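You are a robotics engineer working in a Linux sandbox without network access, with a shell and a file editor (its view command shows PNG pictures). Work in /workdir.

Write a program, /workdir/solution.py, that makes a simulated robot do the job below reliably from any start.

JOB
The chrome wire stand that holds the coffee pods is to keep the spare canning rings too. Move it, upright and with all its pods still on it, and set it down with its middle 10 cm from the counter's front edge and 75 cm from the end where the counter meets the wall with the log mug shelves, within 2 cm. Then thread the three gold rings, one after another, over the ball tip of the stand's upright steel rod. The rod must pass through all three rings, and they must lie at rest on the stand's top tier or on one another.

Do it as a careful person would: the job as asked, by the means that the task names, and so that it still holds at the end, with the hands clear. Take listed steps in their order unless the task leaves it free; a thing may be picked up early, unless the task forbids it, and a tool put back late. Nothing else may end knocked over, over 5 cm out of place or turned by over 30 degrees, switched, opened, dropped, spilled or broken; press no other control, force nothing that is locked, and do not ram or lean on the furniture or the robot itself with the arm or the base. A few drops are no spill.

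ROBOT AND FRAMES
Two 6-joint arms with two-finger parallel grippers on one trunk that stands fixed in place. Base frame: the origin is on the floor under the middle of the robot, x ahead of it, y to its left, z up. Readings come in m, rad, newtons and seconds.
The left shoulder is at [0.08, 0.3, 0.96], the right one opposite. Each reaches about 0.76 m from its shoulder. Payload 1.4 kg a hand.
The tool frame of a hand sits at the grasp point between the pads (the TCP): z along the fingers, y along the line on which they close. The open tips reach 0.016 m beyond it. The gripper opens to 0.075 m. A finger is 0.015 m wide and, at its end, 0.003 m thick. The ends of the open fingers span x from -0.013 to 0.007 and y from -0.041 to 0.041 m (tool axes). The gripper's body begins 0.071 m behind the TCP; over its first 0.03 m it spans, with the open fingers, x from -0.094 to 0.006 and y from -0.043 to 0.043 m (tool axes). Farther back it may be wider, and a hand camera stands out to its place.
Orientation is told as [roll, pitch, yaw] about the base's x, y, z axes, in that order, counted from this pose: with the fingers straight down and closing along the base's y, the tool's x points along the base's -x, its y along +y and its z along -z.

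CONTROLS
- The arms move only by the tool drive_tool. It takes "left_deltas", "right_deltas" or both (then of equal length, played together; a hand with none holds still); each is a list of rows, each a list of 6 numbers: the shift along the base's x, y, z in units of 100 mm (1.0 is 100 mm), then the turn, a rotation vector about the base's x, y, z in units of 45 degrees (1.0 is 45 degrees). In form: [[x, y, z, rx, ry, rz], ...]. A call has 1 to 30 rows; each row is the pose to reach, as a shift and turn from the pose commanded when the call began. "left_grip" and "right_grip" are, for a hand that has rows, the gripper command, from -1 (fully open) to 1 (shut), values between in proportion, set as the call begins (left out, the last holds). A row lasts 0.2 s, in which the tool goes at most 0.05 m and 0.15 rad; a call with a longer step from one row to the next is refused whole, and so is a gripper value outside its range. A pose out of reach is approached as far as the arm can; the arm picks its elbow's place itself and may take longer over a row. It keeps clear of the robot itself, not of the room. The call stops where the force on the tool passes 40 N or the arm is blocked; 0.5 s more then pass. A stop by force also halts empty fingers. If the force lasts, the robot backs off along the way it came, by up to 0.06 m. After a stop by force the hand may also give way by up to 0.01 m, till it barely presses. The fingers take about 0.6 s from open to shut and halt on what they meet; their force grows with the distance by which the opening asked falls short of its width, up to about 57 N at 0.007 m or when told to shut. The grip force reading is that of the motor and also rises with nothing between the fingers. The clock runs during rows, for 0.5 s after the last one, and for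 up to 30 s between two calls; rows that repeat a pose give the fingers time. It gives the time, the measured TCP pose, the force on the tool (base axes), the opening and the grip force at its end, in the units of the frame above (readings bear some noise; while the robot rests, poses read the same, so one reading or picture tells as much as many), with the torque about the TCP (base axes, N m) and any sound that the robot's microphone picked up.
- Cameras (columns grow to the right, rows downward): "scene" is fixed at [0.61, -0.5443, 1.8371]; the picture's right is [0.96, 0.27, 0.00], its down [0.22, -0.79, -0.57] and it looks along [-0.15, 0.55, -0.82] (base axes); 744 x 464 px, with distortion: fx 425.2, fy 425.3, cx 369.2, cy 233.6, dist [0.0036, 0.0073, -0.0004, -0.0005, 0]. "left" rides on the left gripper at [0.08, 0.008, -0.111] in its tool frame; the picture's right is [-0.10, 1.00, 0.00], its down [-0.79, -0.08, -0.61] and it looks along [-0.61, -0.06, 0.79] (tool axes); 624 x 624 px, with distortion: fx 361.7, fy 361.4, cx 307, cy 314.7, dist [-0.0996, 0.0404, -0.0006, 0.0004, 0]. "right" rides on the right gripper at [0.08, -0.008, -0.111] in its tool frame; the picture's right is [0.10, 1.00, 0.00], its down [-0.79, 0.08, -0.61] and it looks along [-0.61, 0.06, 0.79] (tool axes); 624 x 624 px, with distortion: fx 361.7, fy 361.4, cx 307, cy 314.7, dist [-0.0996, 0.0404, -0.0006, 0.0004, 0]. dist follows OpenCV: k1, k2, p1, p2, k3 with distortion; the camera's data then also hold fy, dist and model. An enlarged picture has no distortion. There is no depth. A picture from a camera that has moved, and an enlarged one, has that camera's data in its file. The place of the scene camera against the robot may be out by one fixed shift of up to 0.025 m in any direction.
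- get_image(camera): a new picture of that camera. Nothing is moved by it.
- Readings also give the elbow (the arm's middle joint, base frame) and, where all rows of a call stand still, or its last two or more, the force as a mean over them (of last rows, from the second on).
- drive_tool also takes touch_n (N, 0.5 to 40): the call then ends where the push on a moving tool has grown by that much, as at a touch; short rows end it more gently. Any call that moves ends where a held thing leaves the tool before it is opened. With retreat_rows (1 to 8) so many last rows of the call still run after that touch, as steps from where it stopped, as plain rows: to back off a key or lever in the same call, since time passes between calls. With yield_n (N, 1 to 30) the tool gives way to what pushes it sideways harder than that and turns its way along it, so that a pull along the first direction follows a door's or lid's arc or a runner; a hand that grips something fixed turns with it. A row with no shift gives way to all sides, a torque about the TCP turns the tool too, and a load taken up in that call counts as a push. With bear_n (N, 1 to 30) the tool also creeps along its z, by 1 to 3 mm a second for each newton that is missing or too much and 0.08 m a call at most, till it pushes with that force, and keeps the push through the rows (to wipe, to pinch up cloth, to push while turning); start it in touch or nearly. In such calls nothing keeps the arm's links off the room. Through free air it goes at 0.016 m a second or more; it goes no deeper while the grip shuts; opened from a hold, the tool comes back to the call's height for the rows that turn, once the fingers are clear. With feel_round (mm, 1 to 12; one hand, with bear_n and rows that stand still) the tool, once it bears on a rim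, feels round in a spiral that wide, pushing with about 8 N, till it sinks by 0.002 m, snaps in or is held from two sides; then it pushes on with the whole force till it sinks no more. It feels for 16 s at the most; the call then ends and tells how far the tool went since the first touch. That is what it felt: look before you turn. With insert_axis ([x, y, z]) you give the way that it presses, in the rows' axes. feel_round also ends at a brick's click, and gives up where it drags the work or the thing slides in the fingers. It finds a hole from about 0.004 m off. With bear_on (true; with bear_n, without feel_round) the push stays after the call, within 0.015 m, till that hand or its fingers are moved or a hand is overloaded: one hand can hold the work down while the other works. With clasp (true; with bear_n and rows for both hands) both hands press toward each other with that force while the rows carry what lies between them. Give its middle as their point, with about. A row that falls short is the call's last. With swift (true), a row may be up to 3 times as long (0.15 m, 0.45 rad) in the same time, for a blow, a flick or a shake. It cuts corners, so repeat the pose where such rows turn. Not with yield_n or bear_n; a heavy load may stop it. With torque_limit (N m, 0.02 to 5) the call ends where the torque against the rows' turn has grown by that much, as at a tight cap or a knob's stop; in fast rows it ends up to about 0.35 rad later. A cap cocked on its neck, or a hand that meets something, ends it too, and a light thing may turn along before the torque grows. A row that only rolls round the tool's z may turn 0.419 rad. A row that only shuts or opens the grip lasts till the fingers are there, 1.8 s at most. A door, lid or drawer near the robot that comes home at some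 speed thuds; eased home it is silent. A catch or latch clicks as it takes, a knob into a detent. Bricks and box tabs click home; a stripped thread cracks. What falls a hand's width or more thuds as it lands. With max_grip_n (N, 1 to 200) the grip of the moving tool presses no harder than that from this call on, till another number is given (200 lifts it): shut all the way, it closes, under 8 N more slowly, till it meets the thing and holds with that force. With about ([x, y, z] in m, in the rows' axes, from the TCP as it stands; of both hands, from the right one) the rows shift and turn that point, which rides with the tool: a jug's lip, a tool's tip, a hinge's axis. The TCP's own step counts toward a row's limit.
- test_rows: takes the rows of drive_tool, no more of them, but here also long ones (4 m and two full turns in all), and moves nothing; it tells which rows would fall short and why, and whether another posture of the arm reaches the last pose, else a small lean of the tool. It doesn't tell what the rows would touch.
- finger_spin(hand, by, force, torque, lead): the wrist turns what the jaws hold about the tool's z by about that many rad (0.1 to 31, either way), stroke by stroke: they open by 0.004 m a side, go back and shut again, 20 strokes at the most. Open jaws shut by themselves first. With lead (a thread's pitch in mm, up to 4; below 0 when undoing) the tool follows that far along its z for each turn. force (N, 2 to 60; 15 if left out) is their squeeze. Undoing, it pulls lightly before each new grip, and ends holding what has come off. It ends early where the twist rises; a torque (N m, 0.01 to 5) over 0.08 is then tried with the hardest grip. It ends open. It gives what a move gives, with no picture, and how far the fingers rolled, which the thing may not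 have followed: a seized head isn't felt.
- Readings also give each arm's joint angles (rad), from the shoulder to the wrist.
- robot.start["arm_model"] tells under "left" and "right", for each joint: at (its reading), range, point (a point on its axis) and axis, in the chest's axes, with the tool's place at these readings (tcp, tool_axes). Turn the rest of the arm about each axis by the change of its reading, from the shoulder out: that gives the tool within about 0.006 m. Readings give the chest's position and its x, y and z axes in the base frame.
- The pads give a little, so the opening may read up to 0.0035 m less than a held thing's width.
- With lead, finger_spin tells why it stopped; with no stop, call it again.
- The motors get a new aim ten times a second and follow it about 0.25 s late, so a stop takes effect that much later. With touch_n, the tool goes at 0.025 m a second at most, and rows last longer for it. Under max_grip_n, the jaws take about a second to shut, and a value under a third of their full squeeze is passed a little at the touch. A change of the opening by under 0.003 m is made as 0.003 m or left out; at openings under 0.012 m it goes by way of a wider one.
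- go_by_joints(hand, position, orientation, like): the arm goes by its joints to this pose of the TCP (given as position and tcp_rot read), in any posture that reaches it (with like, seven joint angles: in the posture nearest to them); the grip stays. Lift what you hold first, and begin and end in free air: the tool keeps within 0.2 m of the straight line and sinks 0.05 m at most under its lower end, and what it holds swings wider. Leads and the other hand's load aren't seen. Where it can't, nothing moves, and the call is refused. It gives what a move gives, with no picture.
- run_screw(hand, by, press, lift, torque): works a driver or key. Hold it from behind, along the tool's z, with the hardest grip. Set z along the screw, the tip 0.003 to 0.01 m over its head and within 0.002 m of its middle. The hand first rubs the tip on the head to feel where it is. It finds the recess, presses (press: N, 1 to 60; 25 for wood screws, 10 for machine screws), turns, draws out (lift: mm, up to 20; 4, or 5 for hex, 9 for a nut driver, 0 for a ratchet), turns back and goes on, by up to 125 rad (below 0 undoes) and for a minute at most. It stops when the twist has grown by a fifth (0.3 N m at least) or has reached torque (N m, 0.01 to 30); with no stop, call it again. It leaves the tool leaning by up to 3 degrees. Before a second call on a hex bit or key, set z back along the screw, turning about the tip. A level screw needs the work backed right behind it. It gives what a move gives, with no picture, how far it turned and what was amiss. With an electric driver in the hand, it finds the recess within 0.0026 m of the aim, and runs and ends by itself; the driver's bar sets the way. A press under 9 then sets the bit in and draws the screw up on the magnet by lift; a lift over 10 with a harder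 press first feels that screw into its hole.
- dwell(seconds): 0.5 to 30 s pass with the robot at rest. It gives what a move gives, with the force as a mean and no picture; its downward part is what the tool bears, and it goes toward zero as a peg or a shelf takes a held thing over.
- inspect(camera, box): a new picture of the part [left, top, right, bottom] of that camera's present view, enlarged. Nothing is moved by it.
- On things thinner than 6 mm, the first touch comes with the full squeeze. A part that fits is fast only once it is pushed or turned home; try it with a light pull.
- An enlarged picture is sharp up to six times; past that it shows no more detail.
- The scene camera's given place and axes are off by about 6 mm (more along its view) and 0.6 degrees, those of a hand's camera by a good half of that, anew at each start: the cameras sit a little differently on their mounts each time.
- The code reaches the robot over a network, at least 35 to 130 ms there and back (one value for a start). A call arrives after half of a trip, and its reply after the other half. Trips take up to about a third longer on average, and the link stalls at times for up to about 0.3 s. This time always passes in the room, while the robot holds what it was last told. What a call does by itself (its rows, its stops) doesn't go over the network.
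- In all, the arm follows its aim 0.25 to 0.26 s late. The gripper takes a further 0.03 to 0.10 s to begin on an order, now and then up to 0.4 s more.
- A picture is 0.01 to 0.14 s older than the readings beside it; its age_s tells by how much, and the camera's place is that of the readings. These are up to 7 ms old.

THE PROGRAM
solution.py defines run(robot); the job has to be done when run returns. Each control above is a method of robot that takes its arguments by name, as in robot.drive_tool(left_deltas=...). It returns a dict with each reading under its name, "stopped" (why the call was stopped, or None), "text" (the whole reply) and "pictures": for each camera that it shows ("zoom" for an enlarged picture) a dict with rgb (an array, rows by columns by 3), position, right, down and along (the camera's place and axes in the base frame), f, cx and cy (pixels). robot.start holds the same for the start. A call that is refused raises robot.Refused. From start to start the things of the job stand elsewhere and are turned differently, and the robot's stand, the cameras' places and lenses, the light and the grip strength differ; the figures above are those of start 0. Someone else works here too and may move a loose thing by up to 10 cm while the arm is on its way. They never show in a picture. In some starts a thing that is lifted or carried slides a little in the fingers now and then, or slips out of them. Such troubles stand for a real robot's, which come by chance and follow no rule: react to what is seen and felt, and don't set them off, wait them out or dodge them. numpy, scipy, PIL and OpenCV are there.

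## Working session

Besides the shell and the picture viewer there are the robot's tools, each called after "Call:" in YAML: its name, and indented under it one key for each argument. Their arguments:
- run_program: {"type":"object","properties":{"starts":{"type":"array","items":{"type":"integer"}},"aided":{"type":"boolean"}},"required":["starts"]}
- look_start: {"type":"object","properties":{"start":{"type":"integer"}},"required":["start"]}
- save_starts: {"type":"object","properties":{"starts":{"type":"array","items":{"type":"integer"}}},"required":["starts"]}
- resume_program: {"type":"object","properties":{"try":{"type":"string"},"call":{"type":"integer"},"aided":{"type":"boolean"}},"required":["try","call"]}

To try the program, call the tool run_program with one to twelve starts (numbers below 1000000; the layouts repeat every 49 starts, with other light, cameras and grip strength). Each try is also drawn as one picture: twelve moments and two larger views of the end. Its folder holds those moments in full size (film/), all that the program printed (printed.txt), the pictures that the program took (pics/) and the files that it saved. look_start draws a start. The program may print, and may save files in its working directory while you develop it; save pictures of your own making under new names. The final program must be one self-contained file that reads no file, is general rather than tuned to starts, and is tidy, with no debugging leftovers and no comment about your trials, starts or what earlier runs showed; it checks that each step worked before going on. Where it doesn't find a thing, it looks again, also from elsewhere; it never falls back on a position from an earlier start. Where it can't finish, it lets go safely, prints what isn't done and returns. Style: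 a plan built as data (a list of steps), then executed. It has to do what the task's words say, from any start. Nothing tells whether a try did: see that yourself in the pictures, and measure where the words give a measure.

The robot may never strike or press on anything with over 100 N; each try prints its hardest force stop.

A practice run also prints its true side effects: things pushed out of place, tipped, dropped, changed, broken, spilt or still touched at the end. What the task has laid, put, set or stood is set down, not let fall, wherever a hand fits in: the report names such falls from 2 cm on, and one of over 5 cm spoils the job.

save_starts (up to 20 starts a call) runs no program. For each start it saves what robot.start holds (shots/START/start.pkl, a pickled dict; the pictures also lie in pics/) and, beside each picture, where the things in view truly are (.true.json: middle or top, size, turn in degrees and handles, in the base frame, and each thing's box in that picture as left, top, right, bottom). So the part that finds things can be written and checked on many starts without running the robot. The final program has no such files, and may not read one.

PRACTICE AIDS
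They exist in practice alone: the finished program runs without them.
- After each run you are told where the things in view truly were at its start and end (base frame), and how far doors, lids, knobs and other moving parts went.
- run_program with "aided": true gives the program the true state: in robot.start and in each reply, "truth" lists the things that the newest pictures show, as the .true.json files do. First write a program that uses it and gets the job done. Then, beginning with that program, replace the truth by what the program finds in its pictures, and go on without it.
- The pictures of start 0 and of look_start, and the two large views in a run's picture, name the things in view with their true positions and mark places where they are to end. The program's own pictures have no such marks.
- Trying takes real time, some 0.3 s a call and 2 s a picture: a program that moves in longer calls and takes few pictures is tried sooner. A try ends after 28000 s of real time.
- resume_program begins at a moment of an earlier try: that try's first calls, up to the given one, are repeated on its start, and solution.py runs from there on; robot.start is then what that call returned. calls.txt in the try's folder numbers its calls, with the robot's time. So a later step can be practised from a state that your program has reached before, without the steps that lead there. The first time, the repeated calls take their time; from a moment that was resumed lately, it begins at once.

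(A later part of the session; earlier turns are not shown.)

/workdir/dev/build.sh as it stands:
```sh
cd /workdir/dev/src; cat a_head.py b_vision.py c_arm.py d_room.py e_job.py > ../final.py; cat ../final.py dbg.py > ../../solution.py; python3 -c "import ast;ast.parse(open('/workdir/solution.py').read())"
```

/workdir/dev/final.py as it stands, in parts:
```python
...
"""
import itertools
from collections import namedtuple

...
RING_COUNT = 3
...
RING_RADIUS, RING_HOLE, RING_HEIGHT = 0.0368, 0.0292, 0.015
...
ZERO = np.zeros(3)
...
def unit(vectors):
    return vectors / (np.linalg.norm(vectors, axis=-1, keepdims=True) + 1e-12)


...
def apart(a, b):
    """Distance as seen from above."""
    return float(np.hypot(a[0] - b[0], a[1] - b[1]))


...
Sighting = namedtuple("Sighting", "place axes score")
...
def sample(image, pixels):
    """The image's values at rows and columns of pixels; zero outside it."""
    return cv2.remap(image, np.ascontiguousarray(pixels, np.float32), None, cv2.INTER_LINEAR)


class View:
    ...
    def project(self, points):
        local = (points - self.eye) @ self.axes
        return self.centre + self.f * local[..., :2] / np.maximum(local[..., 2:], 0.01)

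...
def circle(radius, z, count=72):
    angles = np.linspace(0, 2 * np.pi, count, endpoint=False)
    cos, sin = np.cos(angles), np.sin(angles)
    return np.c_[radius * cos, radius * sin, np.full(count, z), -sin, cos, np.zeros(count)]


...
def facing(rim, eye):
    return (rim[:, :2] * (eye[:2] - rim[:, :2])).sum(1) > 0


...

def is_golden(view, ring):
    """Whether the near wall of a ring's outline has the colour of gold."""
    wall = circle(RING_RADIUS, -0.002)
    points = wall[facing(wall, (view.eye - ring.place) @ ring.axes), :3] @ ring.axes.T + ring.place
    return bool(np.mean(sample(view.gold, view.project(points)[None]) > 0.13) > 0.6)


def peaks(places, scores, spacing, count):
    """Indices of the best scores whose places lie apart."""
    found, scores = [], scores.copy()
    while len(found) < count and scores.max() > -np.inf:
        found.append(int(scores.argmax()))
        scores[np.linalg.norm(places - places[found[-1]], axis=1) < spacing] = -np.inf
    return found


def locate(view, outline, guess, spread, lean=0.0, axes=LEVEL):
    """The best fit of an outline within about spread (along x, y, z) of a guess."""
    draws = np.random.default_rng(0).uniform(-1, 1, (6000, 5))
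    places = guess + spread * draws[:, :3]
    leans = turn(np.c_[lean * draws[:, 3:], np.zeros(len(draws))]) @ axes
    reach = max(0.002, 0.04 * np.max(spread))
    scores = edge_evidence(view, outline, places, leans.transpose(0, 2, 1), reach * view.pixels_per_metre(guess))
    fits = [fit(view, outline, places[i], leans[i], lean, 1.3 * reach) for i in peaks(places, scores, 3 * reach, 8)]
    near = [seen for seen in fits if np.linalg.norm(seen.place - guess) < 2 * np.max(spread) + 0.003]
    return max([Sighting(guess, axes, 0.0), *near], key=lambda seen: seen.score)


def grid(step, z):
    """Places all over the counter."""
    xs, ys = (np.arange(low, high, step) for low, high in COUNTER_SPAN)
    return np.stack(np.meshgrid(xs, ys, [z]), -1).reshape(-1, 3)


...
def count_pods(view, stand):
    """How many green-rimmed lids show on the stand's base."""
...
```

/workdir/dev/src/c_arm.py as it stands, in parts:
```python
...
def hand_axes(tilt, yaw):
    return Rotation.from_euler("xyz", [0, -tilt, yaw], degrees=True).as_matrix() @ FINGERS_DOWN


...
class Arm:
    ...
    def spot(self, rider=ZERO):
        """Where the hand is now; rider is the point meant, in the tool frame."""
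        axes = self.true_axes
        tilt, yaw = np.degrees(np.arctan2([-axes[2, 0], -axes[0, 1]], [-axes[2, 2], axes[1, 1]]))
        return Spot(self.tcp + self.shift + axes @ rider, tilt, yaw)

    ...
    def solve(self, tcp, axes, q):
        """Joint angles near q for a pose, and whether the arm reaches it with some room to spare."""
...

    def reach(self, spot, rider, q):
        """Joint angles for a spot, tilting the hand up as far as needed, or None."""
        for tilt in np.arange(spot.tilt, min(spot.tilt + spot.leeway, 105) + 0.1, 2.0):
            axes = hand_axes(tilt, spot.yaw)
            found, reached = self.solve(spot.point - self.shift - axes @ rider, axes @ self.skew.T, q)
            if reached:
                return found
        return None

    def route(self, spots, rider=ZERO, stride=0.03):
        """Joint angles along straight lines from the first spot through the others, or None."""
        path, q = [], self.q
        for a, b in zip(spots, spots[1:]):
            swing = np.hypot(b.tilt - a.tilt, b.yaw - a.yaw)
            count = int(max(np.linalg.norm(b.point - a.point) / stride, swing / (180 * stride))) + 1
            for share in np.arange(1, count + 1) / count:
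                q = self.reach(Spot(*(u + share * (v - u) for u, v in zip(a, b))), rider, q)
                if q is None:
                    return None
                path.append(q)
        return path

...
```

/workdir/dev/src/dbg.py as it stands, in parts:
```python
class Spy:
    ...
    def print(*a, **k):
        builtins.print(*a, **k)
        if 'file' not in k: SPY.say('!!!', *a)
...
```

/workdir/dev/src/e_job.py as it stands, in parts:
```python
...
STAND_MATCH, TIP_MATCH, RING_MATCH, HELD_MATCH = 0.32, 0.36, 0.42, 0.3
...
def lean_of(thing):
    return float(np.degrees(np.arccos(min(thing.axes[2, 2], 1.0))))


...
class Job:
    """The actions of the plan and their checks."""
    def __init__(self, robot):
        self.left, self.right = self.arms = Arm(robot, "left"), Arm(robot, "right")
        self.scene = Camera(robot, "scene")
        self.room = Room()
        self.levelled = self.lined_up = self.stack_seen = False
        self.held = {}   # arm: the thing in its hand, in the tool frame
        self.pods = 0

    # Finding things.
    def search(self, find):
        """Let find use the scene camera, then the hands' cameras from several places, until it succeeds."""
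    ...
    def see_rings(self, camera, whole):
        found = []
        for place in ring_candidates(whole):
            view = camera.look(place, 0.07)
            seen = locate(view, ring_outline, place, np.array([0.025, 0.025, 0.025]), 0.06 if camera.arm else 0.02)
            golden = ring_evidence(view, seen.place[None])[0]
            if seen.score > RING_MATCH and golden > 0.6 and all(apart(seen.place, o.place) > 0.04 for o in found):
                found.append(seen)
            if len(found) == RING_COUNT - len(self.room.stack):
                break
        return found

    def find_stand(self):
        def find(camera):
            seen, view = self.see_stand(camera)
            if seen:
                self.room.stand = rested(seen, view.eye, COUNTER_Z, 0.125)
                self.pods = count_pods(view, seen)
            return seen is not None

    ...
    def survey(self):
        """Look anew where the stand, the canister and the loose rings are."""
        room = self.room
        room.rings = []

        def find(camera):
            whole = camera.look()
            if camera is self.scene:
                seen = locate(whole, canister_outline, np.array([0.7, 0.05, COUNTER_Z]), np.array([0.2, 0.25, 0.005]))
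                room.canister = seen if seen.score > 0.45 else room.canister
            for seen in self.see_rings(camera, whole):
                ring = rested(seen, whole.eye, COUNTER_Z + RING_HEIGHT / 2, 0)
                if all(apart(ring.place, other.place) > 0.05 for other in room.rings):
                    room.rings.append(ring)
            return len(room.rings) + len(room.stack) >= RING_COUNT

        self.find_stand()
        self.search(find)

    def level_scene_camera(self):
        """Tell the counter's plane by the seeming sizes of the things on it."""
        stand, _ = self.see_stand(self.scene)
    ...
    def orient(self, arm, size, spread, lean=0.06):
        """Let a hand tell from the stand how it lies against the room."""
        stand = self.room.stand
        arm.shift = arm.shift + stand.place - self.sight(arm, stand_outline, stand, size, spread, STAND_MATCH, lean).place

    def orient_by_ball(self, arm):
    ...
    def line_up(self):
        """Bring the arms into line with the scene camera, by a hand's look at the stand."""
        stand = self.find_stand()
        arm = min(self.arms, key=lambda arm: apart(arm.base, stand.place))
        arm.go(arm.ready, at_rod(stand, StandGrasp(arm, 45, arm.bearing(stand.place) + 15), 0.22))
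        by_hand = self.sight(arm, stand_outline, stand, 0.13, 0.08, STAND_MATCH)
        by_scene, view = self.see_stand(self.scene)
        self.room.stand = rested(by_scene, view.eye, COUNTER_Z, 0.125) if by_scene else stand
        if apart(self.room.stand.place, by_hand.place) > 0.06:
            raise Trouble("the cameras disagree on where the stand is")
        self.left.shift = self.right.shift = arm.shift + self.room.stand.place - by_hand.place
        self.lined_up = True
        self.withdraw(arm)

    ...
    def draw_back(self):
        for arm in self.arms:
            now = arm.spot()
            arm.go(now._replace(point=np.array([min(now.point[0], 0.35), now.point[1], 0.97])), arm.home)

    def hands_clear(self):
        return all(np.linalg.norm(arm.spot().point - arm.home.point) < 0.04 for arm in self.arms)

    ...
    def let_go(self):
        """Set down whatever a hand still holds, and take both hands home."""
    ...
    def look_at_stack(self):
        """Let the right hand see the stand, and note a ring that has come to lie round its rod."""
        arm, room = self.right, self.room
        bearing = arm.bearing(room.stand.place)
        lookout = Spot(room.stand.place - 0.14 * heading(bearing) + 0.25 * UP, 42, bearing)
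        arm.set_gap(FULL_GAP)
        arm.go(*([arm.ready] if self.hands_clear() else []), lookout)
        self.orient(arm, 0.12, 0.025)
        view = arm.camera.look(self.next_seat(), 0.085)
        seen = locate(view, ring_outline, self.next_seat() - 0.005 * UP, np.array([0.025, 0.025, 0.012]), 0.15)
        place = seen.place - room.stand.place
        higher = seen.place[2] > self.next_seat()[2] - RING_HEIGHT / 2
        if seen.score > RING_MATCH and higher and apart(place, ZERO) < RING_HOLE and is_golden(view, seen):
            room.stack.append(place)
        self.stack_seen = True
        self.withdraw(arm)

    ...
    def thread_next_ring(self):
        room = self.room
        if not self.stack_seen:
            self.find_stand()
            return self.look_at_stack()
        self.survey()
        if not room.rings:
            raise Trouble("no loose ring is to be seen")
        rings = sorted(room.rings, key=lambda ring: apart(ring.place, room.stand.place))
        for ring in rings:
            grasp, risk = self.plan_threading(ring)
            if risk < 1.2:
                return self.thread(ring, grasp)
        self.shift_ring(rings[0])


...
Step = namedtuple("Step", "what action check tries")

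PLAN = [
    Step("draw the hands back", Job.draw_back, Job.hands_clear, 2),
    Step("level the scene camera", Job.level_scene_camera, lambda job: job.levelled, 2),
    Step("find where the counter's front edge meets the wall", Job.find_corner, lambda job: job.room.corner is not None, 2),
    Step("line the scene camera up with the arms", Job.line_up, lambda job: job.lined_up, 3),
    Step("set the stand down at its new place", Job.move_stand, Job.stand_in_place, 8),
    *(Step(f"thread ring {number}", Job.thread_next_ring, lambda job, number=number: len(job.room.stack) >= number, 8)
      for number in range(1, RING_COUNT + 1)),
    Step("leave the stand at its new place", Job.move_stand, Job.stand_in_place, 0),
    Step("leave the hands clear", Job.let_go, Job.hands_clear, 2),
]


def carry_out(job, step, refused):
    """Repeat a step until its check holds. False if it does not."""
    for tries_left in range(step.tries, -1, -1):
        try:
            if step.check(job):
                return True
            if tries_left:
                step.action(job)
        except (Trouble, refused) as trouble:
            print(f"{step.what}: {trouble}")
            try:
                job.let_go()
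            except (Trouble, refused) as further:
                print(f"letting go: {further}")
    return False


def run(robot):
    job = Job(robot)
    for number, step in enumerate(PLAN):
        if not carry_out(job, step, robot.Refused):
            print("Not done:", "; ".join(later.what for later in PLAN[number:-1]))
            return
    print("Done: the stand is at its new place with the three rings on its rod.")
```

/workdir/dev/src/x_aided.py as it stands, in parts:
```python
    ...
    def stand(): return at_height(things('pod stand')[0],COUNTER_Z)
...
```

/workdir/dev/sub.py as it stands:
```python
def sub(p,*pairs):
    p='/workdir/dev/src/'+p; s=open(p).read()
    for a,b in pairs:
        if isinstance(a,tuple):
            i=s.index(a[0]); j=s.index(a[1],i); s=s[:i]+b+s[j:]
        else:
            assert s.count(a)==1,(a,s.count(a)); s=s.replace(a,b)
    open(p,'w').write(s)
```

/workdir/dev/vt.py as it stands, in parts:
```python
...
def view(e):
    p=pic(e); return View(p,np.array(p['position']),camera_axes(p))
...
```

```bash
cd /workdir/dev; python3 - <<'E'
from sub import sub
sub('c_arm.py',
(("    def reach(self","    def route("),'''    def reach(self, spot, rider, q):
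        """Joint angles for a spot, tilting the hand up just as far as needed, or None."""
        def tilted(tilt):
            axes = hand_axes(tilt, spot.yaw)
            return self.solve(spot.point - self.shift - axes @ rider, axes @ self.skew.T, q)

        for tilt in np.arange(spot.tilt, min(spot.tilt + spot.leeway, 105) + 0.1, 2.0):
            found, reached = tilted(tilt)
            if reached:
                break
        else:
            return None
        for less in (1, 0.5, 0.25, 0.125) if tilt > spot.tilt else ():
            nearer, reached = tilted(tilt - less)
            if reached:
                tilt, found = tilt - less, nearer
        return found

'''))
sub('b_vision.py',
(("def is_golden(","def peaks("),'''def looks_like_ring(view, ring):
    """Whether a ring's outline has a golden near wall and isn't edge-on, as which any two lines would pass."""
    eye, wall = (view.eye - ring.place) @ ring.axes, circle(RING_RADIUS, -0.002)
    points = wall[facing(wall, eye), :3] @ ring.axes.T + ring.place
    return abs(unit(eye)[2]) > 0.08 and np.mean(sample(view.gold, view.project(points)[None]) > 0.1) > 0.5


'''),
(("    near = [seen for seen in fits","def grid("),'''    fits = [seen for seen in fits if np.linalg.norm(seen.place - guess) < 2 * np.max(spread) + 0.003
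            and (outline is not ring_outline or looks_like_ring(view, seen))]
    return max([Sighting(guess, axes, 0.0), *fits], key=lambda seen: seen.score)


'''))
sub('e_job.py',
("self.levelled = self.lined_up = self.stack_seen = False","self.drawn_back = self.levelled = self.lined_up = self.surveyed = self.stack_seen = False"),
("        self.pods = 0\n","        self.pods = []   # how many showed on the stand at each look\n"),
("self.pods = count_pods(view, seen)","self.pods.append(count_pods(view, seen))"),
("            if len(found) == RING_COUNT - len(self.room.stack):","            if len(found) == RING_COUNT:"),
('''            return len(room.rings) + len(room.stack) >= RING_COUNT

        self.find_stand()
        self.search(find)
''','''            return len(room.rings) + len(room.stack) >= RING_COUNT

        self.find_stand()
        self.search(find)
        del room.stack[max(RING_COUNT - len(room.rings), 0):]
        self.surveyed = True
'''),
('''now.point[1], 0.97])), arm.home)
''','''now.point[1], 0.97])), arm.home)
        self.drawn_back = self.hands_clear()
'''),
('''        room = self.room
        self.survey()
        in_the_way''','''        room = self.room
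        self.surveyed = False
        in_the_way'''),
('''        stand = self.find_stand()
        return apart(stand.place, self.room.goal) < (0.016 if self.room.stack else 0.009) and lean_of(stand) < 3
''','''        stand = self.room.stand
        return apart(stand.place, self.room.goal) < (0.014 if self.stack_seen else 0.009) and lean_of(stand) < 3
'''),
('''        if seen.score > RING_MATCH and higher and apart(place, ZERO) < RING_HOLE and is_golden(view, seen):''',
 '''        if seen.score > RING_MATCH and higher and apart(place, ZERO) < RING_HOLE:'''),
(("        if not self.stack_seen:\n            self.find_stand()","        if not room.rings:"),"        self.surveyed = False\n"),
(("PLAN = [","    print(\"Done: the stand"),'''PLAN = [
    Step("draw the hands back", Job.draw_back, lambda job: job.drawn_back, 2),
    Step("level the scene camera", Job.level_scene_camera, lambda job: job.levelled, 2),
    Step("find where the counter's front edge meets the wall", Job.find_corner, lambda job: job.room.corner is not None, 2),
    Step("line the arms up with the scene camera", Job.line_up, lambda job: job.lined_up, 3),
    Step("see where the stand and the rings are", Job.survey, lambda job: job.surveyed, 30),
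    Step("set the stand down at its new place", Job.move_stand, Job.stand_in_place, 8),
    Step("look at the rod from close by", Job.look_at_stack, lambda job: job.stack_seen, 8),
    *(Step(f"thread ring {number}", Job.thread_next_ring, lambda job, number=number: len(job.room.stack) >= number, 7)
      for number in range(1, RING_COUNT + 1)),
    Step("leave the hands clear", Job.let_go, Job.hands_clear, 2),
]


def attempt(job, step, refused):
    """Do a step's action; if it runs into trouble, let go safely."""
    try:
        step.action(job)
    except (Trouble, refused) as trouble:
        print(f"{step.what}: {trouble}")
        job.surveyed = False
        try:
            job.let_go()
        except (Trouble, refused) as further:
            print(f"letting go: {further}")


def run(robot):
    """Always take the first step whose check does not hold, so that what has come undone is done again."""
    job, tries = Job(robot), Counter()
    while step := next((step for step in PLAN if not step.check(job)), None):
        tries[step] += 1
        if tries[step] > step.tries:
            print("Not done:", "; ".join(later.what for later in PLAN[PLAN.index(step):-1]))
            return
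        attempt(job, step, robot.Refused)
'''))
sub('a_head.py',("import itertools\nfrom collections import namedtuple","from collections import Counter, namedtuple"))
E
sh build.sh; grep -n itertools final.py
```

```text
(no output)
```

Call:
run_program:
  starts: [9,14,17,22,27,33]
  aided: true

```text
start 9: the program ran to its end; ended at 81 s after 60 calls; force stops 0; side effects: none; picture: runs/013_start9/film.png
truly, at the start (base frame, m): pod stand middle [0.651, 0.379, 1.035], turned -96.0 degrees; canning ring middle [0.544, 0.115, 0.917], turned -99.0 degrees; canning ring middle [0.623, -0.021, 0.917], turned -178.0 degrees; canning ring middle [0.551, -0.362, 0.917], turned -48.0 degrees; coffee pod middle [0.617, 0.35, 0.94], turned -96.0 degrees; coffee pod middle [0.622, 0.413, 0.94], turned -96.0 degrees; coffee pod middle [0.68, 0.345, 0.94], turned -96.0 degrees; coffee pod middle [0.685, 0.408, 0.94], turned -96.0 degrees; coffee cabinet right drawer middle [0.717, -0.274, 0.742], slid to 0.0 (shut 0.0, open 0.384); coffee cabinet left drawer middle [0.717, 0.242, 0.742], slid to 0.0 (shut 0.0, open 0.384)
truly, at the end (base frame, m): pod stand middle [0.651, 0.379, 1.035], turned -96.0 degrees; canning ring middle [0.544, 0.115, 0.917], turned -99.0 degrees; canning ring middle [0.623, -0.021, 0.917], turned -178.0 degrees; canning ring middle [0.551, -0.362, 0.917], turned -48.0 degrees; coffee pod middle [0.617, 0.35, 0.94], turned -96.0 degrees; red door curtain middle [0.055, 0.472, 1.195], turned to 0.0 degrees (shut 0.0, open 80.0); coffee pod middle [0.622, 0.413, 0.94], turned -96.0 degrees; back door middle [0.035, 0.631, 0.861], turned to 0.0 degrees (shut 0.0, open 100.0); coffee pod middle [0.68, 0.345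, 0.94], turned -96.0 degrees; coffee pod middle [0.685, 0.408, 0.94], turned -96.0 degrees
truly, parts that move: coffee cabinet right drawer slides from 0 (shut) to 384 (open) mm: 0 at the start, 0 to 0 on the way, 0 at the end; coffee cabinet left drawer slides from 0 (shut) to 384 (open) mm: 0 at the start, 0 to 0 on the way, 0 at the end; red door curtain turns from 0 (shut) to 80 (open) degrees: 0 at the start, 0 to 0 on the way, 0 at the end; back door turns from 0 (shut) to 100 (open) degrees: 0 at the start, 0 to 0 on the way, 0 at the end; ceiling light switch turns from -25 (shut) to 25 (open) degrees: -25 at the start, -25 to -25 on the way, -25 at the end
set the stand down at its new place: there is no clear way for the stand
set the stand down at its new place: there is no clear way for the stand
set the stand down at its new place: there is no clear way for the stand
set the stand down at its new place: there is no clear way for the stand
set the stand down at its new place: there is no clear way for the stand
set the stand down at its new place: there is no clear way for the stand
set the stand down at its new place: there is no clear way for the stand
set the stand down at its new place: there is no clear way for the stand
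Not done: set the stand down at its new place; look at the rod from close by; thread ring 1; thread ring 2; thread ring 3

start 14: the program ran to its end; ended at 244 s after 168 calls; force stops 0; side effects: none; picture: runs/013_start14/film.png
truly, at the start (base frame, m): pod stand middle [0.656, 0.294, 1.035], turned -95.0 degrees; canning ring middle [0.501, 0.196, 0.917], turned -141.0 degrees; canning ring middle [0.57, 0.07, 0.917], turned 162.0 degrees; canning ring middle [0.578, -0.361, 0.917], turned -113.0 degrees; coffee pod middle [0.622, 0.265, 0.94], turned -95.0 degrees; coffee pod middle [0.627, 0.328, 0.94], turned -95.0 degrees; coffee pod middle [0.685, 0.26, 0.94], turned -95.0 degrees; coffee pod middle [0.69, 0.323, 0.94], turned -95.0 degrees; coffee cabinet right drawer middle [0.667, -0.274, 0.742], slid to 0.0 (shut 0.0, open 0.384); coffee cabinet left drawer middle [0.667, 0.242, 0.742], slid to 0.0 (shut 0.0, open 0.384); creamer canister middle [0.715, 0.03, 1.035], turned -25.0 degrees
truly, at the end (base frame, m): pod stand middle [0.546, -0.195, 1.035], turned -154.0 degrees; canning ring middle [0.546, -0.196, 1.116], turned 173.0 degrees; canning ring middle [0.549, -0.195, 1.101], turned 129.0 degrees; canning ring middle [0.548, -0.194, 1.086], turned -85.0 degrees; coffee pod middle [0.504, -0.182, 0.94], turned -155.0 degrees; coffee pod middle [0.531, -0.237, 0.94], turned -152.0 degrees; coffee pod middle [0.56, -0.151, 0.94], turned -153.0 degrees; coffee pod middle [0.588, -0.208, 0.94], turned -153.0 degrees; red door curtain middle [0.005, 0.472, 1.195], turned to 0.0 degrees (shut 0.0, open 80.0); back door middle [-0.015, 0.631, 0.861], turned to 0.0 degrees (shut 0.0, open 100.0)
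truly, parts that move: coffee cabinet right drawer slides from 0 (shut) to 384 (open) mm: 0 at the start, 0 to 0 on the way, 0 at the end; coffee cabinet left drawer slides from 0 (shut) to 384 (open) mm: 0 at the start, 0 to 0 on the way, 0 at the end; red door curtain turns from 0 (shut) to 80 (open) degrees: 0 at the start, 0 to 0 on the way, 0 at the end; back door turns from 0 (shut) to 100 (open) degrees: 0 at the start, 0 to 0 on the way, 0 at the end; coffee maker lid turns from 0 (shut) to 75 (open) degrees: 54.9 at the start, 54.9 to 54.9 on the way, 54.9 at the end; pod coffee maker large cup button slides from 0 (shut) to 3 (open) mm: -0 at the start, -0 to -0 on the way, -0 at the end; ceiling light switch turns from -25 (shut) to 25 (open) degrees: -25 at the start, -25 to -25 on the way, -25 at the end
set the stand down at its new place: the left arm was stopped on its way
Done: the stand is at its new place with the three rings on its rod.

start 17: the program ran to its end; ended at 247 s after 176 calls; force stops 0; side effects: none; picture: runs/013_start17/film.png
truly, at the start (base frame, m): pod stand middle [0.631, 0.417, 1.035], turned 91.0 degrees; canning ring middle [0.589, 0.165, 0.917], turned 104.0 degrees; canning ring middle [0.518, -0.001, 0.917], turned -44.0 degrees; canning ring middle [0.537, -0.401, 0.917], turned -61.0 degrees; coffee pod middle [0.6, 0.384, 0.94], turned 91.0 degrees; coffee pod middle [0.598, 0.448, 0.94], turned 91.0 degrees; coffee pod middle [0.664, 0.386, 0.94], turned 91.0 degrees; coffee pod middle [0.662, 0.45, 0.94], turned 91.0 degrees; coffee cabinet left drawer middle [0.667, 0.292, 0.742], slid to 0.0 (shut 0.0, open 0.384); coffee cabinet right drawer middle [0.667, -0.224, 0.742],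 slid to 0.0 (shut 0.0, open 0.384); creamer canister middle [0.715, 0.08, 1.035], turned -25.0 degrees
truly, at the end (base frame, m): pod stand middle [0.549, -0.146, 1.035], turned 32.0 degrees; canning ring middle [0.545, -0.149, 1.116], turned 65.0 degrees; canning ring middle [0.546, -0.15, 1.086], turned -60.0 degrees; canning ring middle [0.546, -0.15, 1.101], turned -24.0 degrees; coffee pod middle [0.505, -0.137, 0.94], turned 32.0 degrees; coffee pod middle [0.539, -0.19, 0.94], turned 32.0 degrees; coffee pod middle [0.559, -0.103, 0.94], turned 32.0 degrees; coffee pod middle [0.593, -0.156, 0.94], turned 32.0 degrees; back door lever middle [0.298, 0.681, 0.98], turned to -0.0 degrees (shut 0.0, open 45.0); red door curtain middle [0.005, 0.522, 1.195], turned to 0.0 degrees (shut 0.0, open 80.0); coffee cabinet left drawer middle [0.667, 0.292, 0.742], slid to 0.0 (shut 0.0, open 0.384)
truly, parts that move: coffee cabinet left drawer slides from 0 (shut) to 384 (open) mm: 0 at the start, 0 to 0 on the way, 0 at the end; coffee cabinet right drawer slides from 0 (shut) to 384 (open) mm: 0 at the start, 0 to 0 on the way, 0 at the end; red door curtain turns from 0 (shut) to 80 (open) degrees: 0 at the start, 0 to 0 on the way, 0 at the end; back door lever turns from 0 (shut) to 45 (open) degrees: -0 at the start, -0 to -0 on the way, -0 at the end; coffee maker lid turns from 0 (shut) to 75 (open) degrees: 54.9 at the start, 54.9 to 54.9 on the way, 54.9 at the end; ceiling light switch turns from -25 (shut) to 25 (open) degrees: -25 at the start, -25 to -25 on the way, -25 at the end; pendant light switch turns from -25 (shut) to 25 (open) degrees: 25 at the start, 25 to 25 on the way, 25 at the end; pod coffee maker small cup button slides from 0 (shut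) to 3 (open) mm: -0 at the start, -0 to -0 on the way, -0 at the end
Done: the stand is at its new place with the three rings on its rod.

start 22: the program ran to its end; ended at 576 s after 474 calls; force stops 0; side effects: none; picture: runs/013_start22/film.png
truly, at the start (base frame, m): pod stand middle [0.682, 0.411, 1.035], turned -2.0 degrees; canning ring middle [0.582, 0.122, 0.917], turned -62.0 degrees; canning ring middle [0.613, 0.011, 0.917], turned 86.0 degrees; canning ring middle [0.536, -0.417, 0.917], turned -173.0 degrees; coffee pod middle [0.649, 0.38, 0.94], turned -2.0 degrees; coffee pod middle [0.651, 0.444, 0.94], turned -2.0 degrees; coffee pod middle [0.713, 0.378, 0.94], turned -2.0 degrees; coffee cabinet left drawer middle [0.717, 0.292, 0.742], slid to 0.0 (shut 0.0, open 0.384); coffee pod middle [0.715, 0.442, 0.94], turned -2.0 degrees; coffee cabinet right drawer middle [0.717, -0.224, 0.742], slid to 0.0 (shut 0.0, open 0.384)
truly, at the end (base frame, m): pod stand middle [0.601, -0.147, 1.035], turned -57.0 degrees; canning ring middle [0.608, -0.145, 1.101], turned -92.0 degrees; canning ring middle [0.6, -0.146, 1.086], turned 77.0 degrees; canning ring middle [0.606, -0.147, 1.116], turned -146.0 degrees; coffee pod middle [0.556, -0.137, 0.94], turned -57.0 degrees; coffee pod middle [0.592, -0.191, 0.94], turned -57.0 degrees; red door curtain middle [0.055, 0.522, 1.195], turned to 0.0 degrees (shut 0.0, open 80.0); coffee pod middle [0.609, -0.103, 0.94], turned -57.0 degrees; coffee pod middle [0.645, -0.156, 0.94], turned -57.0 degrees
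truly, parts that move: coffee cabinet left drawer slides from 0 (shut) to 384 (open) mm: 0 at the start, 0 to 0 on the way, 0 at the end; coffee cabinet right drawer slides from 0 (shut) to 384 (open) mm: 0 at the start, 0 to 0 on the way, 0 at the end; red door curtain turns from 0 (shut) to 80 (open) degrees: 0 at the start, 0 to 0 on the way, 0 at the end; back door turns from 0 (shut) to 100 (open) degrees: 0 at the start, 0 to 0 on the way, 0 at the end; coffee maker lid turns from 0 (shut) to 75 (open) degrees: 54.9 at the start, 54.9 to 54.9 on the way, 54.9 at the end; pod coffee maker large cup button slides from 0 (shut) to 3 (open) mm: -0 at the start, -0 to -0 on the way, -0 at the end; pendant light switch turns from -25 (shut) to 25 (open) degrees: 25 at the start, 25 to 25 on the way, 25 at the end; ceiling light switch turns from -25 (shut) to 25 (open) degrees: -25 at the start, -25 to -25 on the way, -25 at the end
set the stand down at its new place: the left arm was stopped on its way
thread ring 1: the right arm was stopped on its way
thread ring 3: no loose ring is to be seen
thread ring 3: no loose ring is to be seen
thread ring 3: no loose ring is to be seen
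thread ring 3: no loose ring is to be seen
thread ring 3: no loose ring is to be seen
thread ring 3: no loose ring is to be seen
thread ring 3: no loose ring is to be seen
Not done: thread ring 3

start 27: the program ran to its end; ended at 80 s after 60 calls; force stops 0; side effects: none; picture: runs/013_start27/film.png
truly, at the start (base frame, m): pod stand middle [0.641, 0.4, 1.035], turned -1.0 degrees; canning ring middle [0.578, 0.189, 0.917], turned 145.0 degrees; canning ring middle [0.598, -0.008, 0.917], turned -130.0 degrees; canning ring middle [0.629, -0.334, 0.917], turned -75.0 degrees; coffee pod middle [0.609, 0.368, 0.94], turned -1.0 degrees; coffee pod middle [0.609, 0.432, 0.94], turned -1.0 degrees; coffee pod middle [0.673, 0.368, 0.94], turned -1.0 degrees; coffee pod middle [0.673, 0.432, 0.94], turned -1.0 degrees; coffee cabinet right drawer middle [0.717, -0.274, 0.742], slid to 0.0 (shut 0.0, open 0.384); coffee cabinet left drawer middle [0.717, 0.242, 0.742], slid to 0.0 (shut 0.0, open 0.384)
truly, at the end (base frame, m): pod stand middle [0.641, 0.4, 1.035], turned -1.0 degrees; canning ring middle [0.578, 0.189, 0.917], turned 145.0 degrees; canning ring middle [0.598, -0.008, 0.917], turned -130.0 degrees; canning ring middle [0.629, -0.334, 0.917], turned -75.0 degrees; coffee pod middle [0.609, 0.368, 0.94], turned -1.0 degrees; red door curtain middle [0.055, 0.472, 1.195], turned to 0.0 degrees (shut 0.0, open 80.0); coffee pod middle [0.609, 0.432, 0.94], turned -1.0 degrees; back door middle [0.035, 0.631, 0.861], turned to 0.0 degrees (shut 0.0, open 100.0); coffee pod middle [0.673, 0.368, 0.94], turned -1.0 degrees; coffee pod middle [0.673, 0.432, 0.94], turned -1.0 degrees
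truly, parts that move: coffee cabinet right drawer slides from 0 (shut) to 384 (open) mm: 0 at the start, 0 to 0 on the way, 0 at the end; coffee cabinet left drawer slides from 0 (shut) to 384 (open) mm: 0 at the start, 0 to 0 on the way, 0 at the end; red door curtain turns from 0 (shut) to 80 (open) degrees: 0 at the start, 0 to 0 on the way, 0 at the end; back door turns from 0 (shut) to 100 (open) degrees: 0 at the start, 0 to 0 on the way, 0 at the end; ceiling light switch turns from -25 (shut) to 25 (open) degrees: -25 at the start, -25 to -25 on the way, -25 at the end
set the stand down at its new place: there is no clear way for the stand
set the stand down at its new place: there is no clear way for the stand
set the stand down at its new place: there is no clear way for the stand
set the stand down at its new place: there is no clear way for the stand
set the stand down at its new place: there is no clear way for the stand
set the stand down at its new place: there is no clear way for the stand
set the stand down at its new place: there is no clear way for the stand
set the stand down at its new place: there is no clear way for the stand
Not done: set the stand down at its new place; look at the rod from close by; thread ring 1; thread ring 2; thread ring 3

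start 33: the program ran to its end; ended at 597 s after 442 calls; force stops 1, the hardest at 40 N; side effects: canning ring c11 was dropped, not set down; picture: runs/013_start33/film.png
truly, at the start (base frame, m): pod stand middle [0.656, 0.319, 1.035], turned -180.0 degrees; canning ring middle [0.594, 0.1, 0.917], turned -151.0 degrees; canning ring middle [0.601, -0.018, 0.917], turned -48.0 degrees; canning ring middle [0.699, -0.402, 0.917], turned 166.0 degrees; coffee pod middle [0.625, 0.287, 0.94], turned -180.0 degrees; coffee pod middle [0.624, 0.35, 0.94], turned -180.0 degrees; coffee pod middle [0.688, 0.288, 0.94], turned -180.0 degrees; coffee pod middle [0.687, 0.351, 0.94], turned -180.0 degrees; coffee cabinet right drawer middle [0.717, -0.274, 0.742], slid to 0.0 (shut 0.0, open 0.384); coffee cabinet left drawer middle [0.717, 0.242, 0.742], slid to 0.0 (shut 0.0, open 0.384)
truly, at the end (base frame, m): pod stand middle [0.598, -0.199, 1.035], turned 122.0 degrees; canning ring middle [0.594, 0.1, 0.917], turned -151.0 degrees; canning ring middle [0.596, -0.194, 1.086], turned -69.0 degrees; canning ring middle [0.664, -0.338, 0.917], turned 153.0 degrees; coffee pod middle [0.59, -0.245, 0.94], turned 123.0 degrees; coffee pod middle [0.644, -0.21, 0.94], turned 123.0 degrees; coffee pod middle [0.554, -0.191, 0.94], turned 123.0 degrees; coffee cabinet right drawer middle [0.717, -0.274, 0.742], slid to 0.0 (shut 0.0, open 0.384); red door curtain middle [0.055, 0.472, 1.195], turned to 0.0 degrees (shut 0.0, open 80.0); back door middle [0.035, 0.631, 0.861], turned to 0.0 degrees (shut 0.0, open 100.0); creamer canister middle [0.765, 0.03, 1.035], turned -25.0 degrees
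truly, parts that move: coffee cabinet right drawer slides from 0 (shut) to 384 (open) mm: 0 at the start, 0 to 0 on the way, 0 at the end; coffee cabinet left drawer slides from 0 (shut) to 384 (open) mm: 0 at the start, 0 to 0 on the way, 0 at the end; red door curtain turns from 0 (shut) to 80 (open) degrees: 0 at the start, 0 to 0 on the way, 0 at the end; back door turns from 0 (shut) to 100 (open) degrees: 0 at the start, 0 to 0 on the way, 0 at the end; coffee maker lid turns from 0 (shut) to 75 (open) degrees: 54.9 at the start, 54.9 to 54.9 on the way, 54.9 at the end; pendant light switch turns from -25 (shut) to 25 (open) degrees: 25 at the start, 25 to 25 on the way, 25 at the end; ceiling light switch turns from -25 (shut) to 25 (open) degrees: -25 at the start, -25 to -25 on the way, -25 at the end; pod coffee maker large cup button slides from 0 (shut) to 3 (open) mm: -0 at the start, -0 to -0 on the way, -0 at the end
thread ring 2: the ring is not to be seen in the hand
thread ring 2: the right arm was stopped on its way
thread ring 2: the right arm was stopped on its way
letting go: the right arm was stopped on its way
set the stand down at its new place: the right arm was stopped on its way
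letting go: the right arm was stopped on its way
thread ring 2: the right arm was stopped on its way
letting go: the right arm was stopped on its way
thread ring 2: the right arm was stopped on its way
letting go: the right arm was stopped on its way
thread ring 2: the right arm was stopped on its way
letting go: the right arm was stopped on its way
set the stand down at its new place: the right arm was stopped on its way
letting go: the right arm was stopped on its way
set the stand down at its new place: the right arm was stopped on its way
letting go: the right arm was stopped on its way
set the stand down at its new place: the right arm was stopped on its way
letting go: the right arm was stopped on its way
set the stand down at its new place: the right arm was stopped on its way
letting go: the right arm was stopped on its way
thread ring 2: the right arm was stopped on its way
letting go: the right arm was stopped on its way
set the stand down at its new place: the right arm was stopped on its way
letting go: the right arm was stopped on its way
set the stand down at its new place: the right arm was stopped on its way
letting go: the right arm was stopped on its way
Not done: thread ring 2; thread ring 3
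```

```bash
cd /workdir; ls; ls runs | tail -20; wc -l dev/src/*.py; cat dev/tr.sh
```

```text
dev
pics
runs
shots
solution.py
start0
005_start5
006_start0
006_start5
007_start0
008_start1
008_start2
008_start3
009_start2
010_start2
011_start2
012_start0
012_start1
012_start2
012_start3
013_start14
013_start17
013_start22
013_start27
013_start33
013_start9
   64 dev/src/a_head.py
  313 dev/src/b_vision.py
  234 dev/src/c_arm.py
   90 dev/src/d_room.py
   76 dev/src/dbg.py
  645 dev/src/e_job.py
   86 dev/src/x_aided.py
 1508 total
#!/bin/sh
# compact trace: joins fit lines to their picture, leaves out scene surveys
python3 - "$@" <<'P'
import sys,re
L=open('/workdir/runs/'+sys.argv[1]+'/trace.txt').read().split('\n'); a=int(sys.argv[2]) if len(sys.argv)>2 else 0; b=int(sys.argv[3]) if len(sys.argv)>3 else 9999
out=[]
for l in L:
    if l.startswith('     '): out[-1]+=' |'+re.sub(r' +',' ',l)
    else: out.append(l)
n=0
for l in out:
    m=re.match(r'\[(\d+)\]',l); n=int(m.group(1)) if m else n
    if not a<=n<=b: continue
    if len(sys.argv)<5 and re.search(r'PIC \d+ scene (see_rings|find|level|see_stand)',l) and '[(' not in l: continue
    print(re.sub(r' +',' ',l).replace('[ ','[').replace("('canni', ","(R").replace("('pod s', ","(S")[:230])
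P
```

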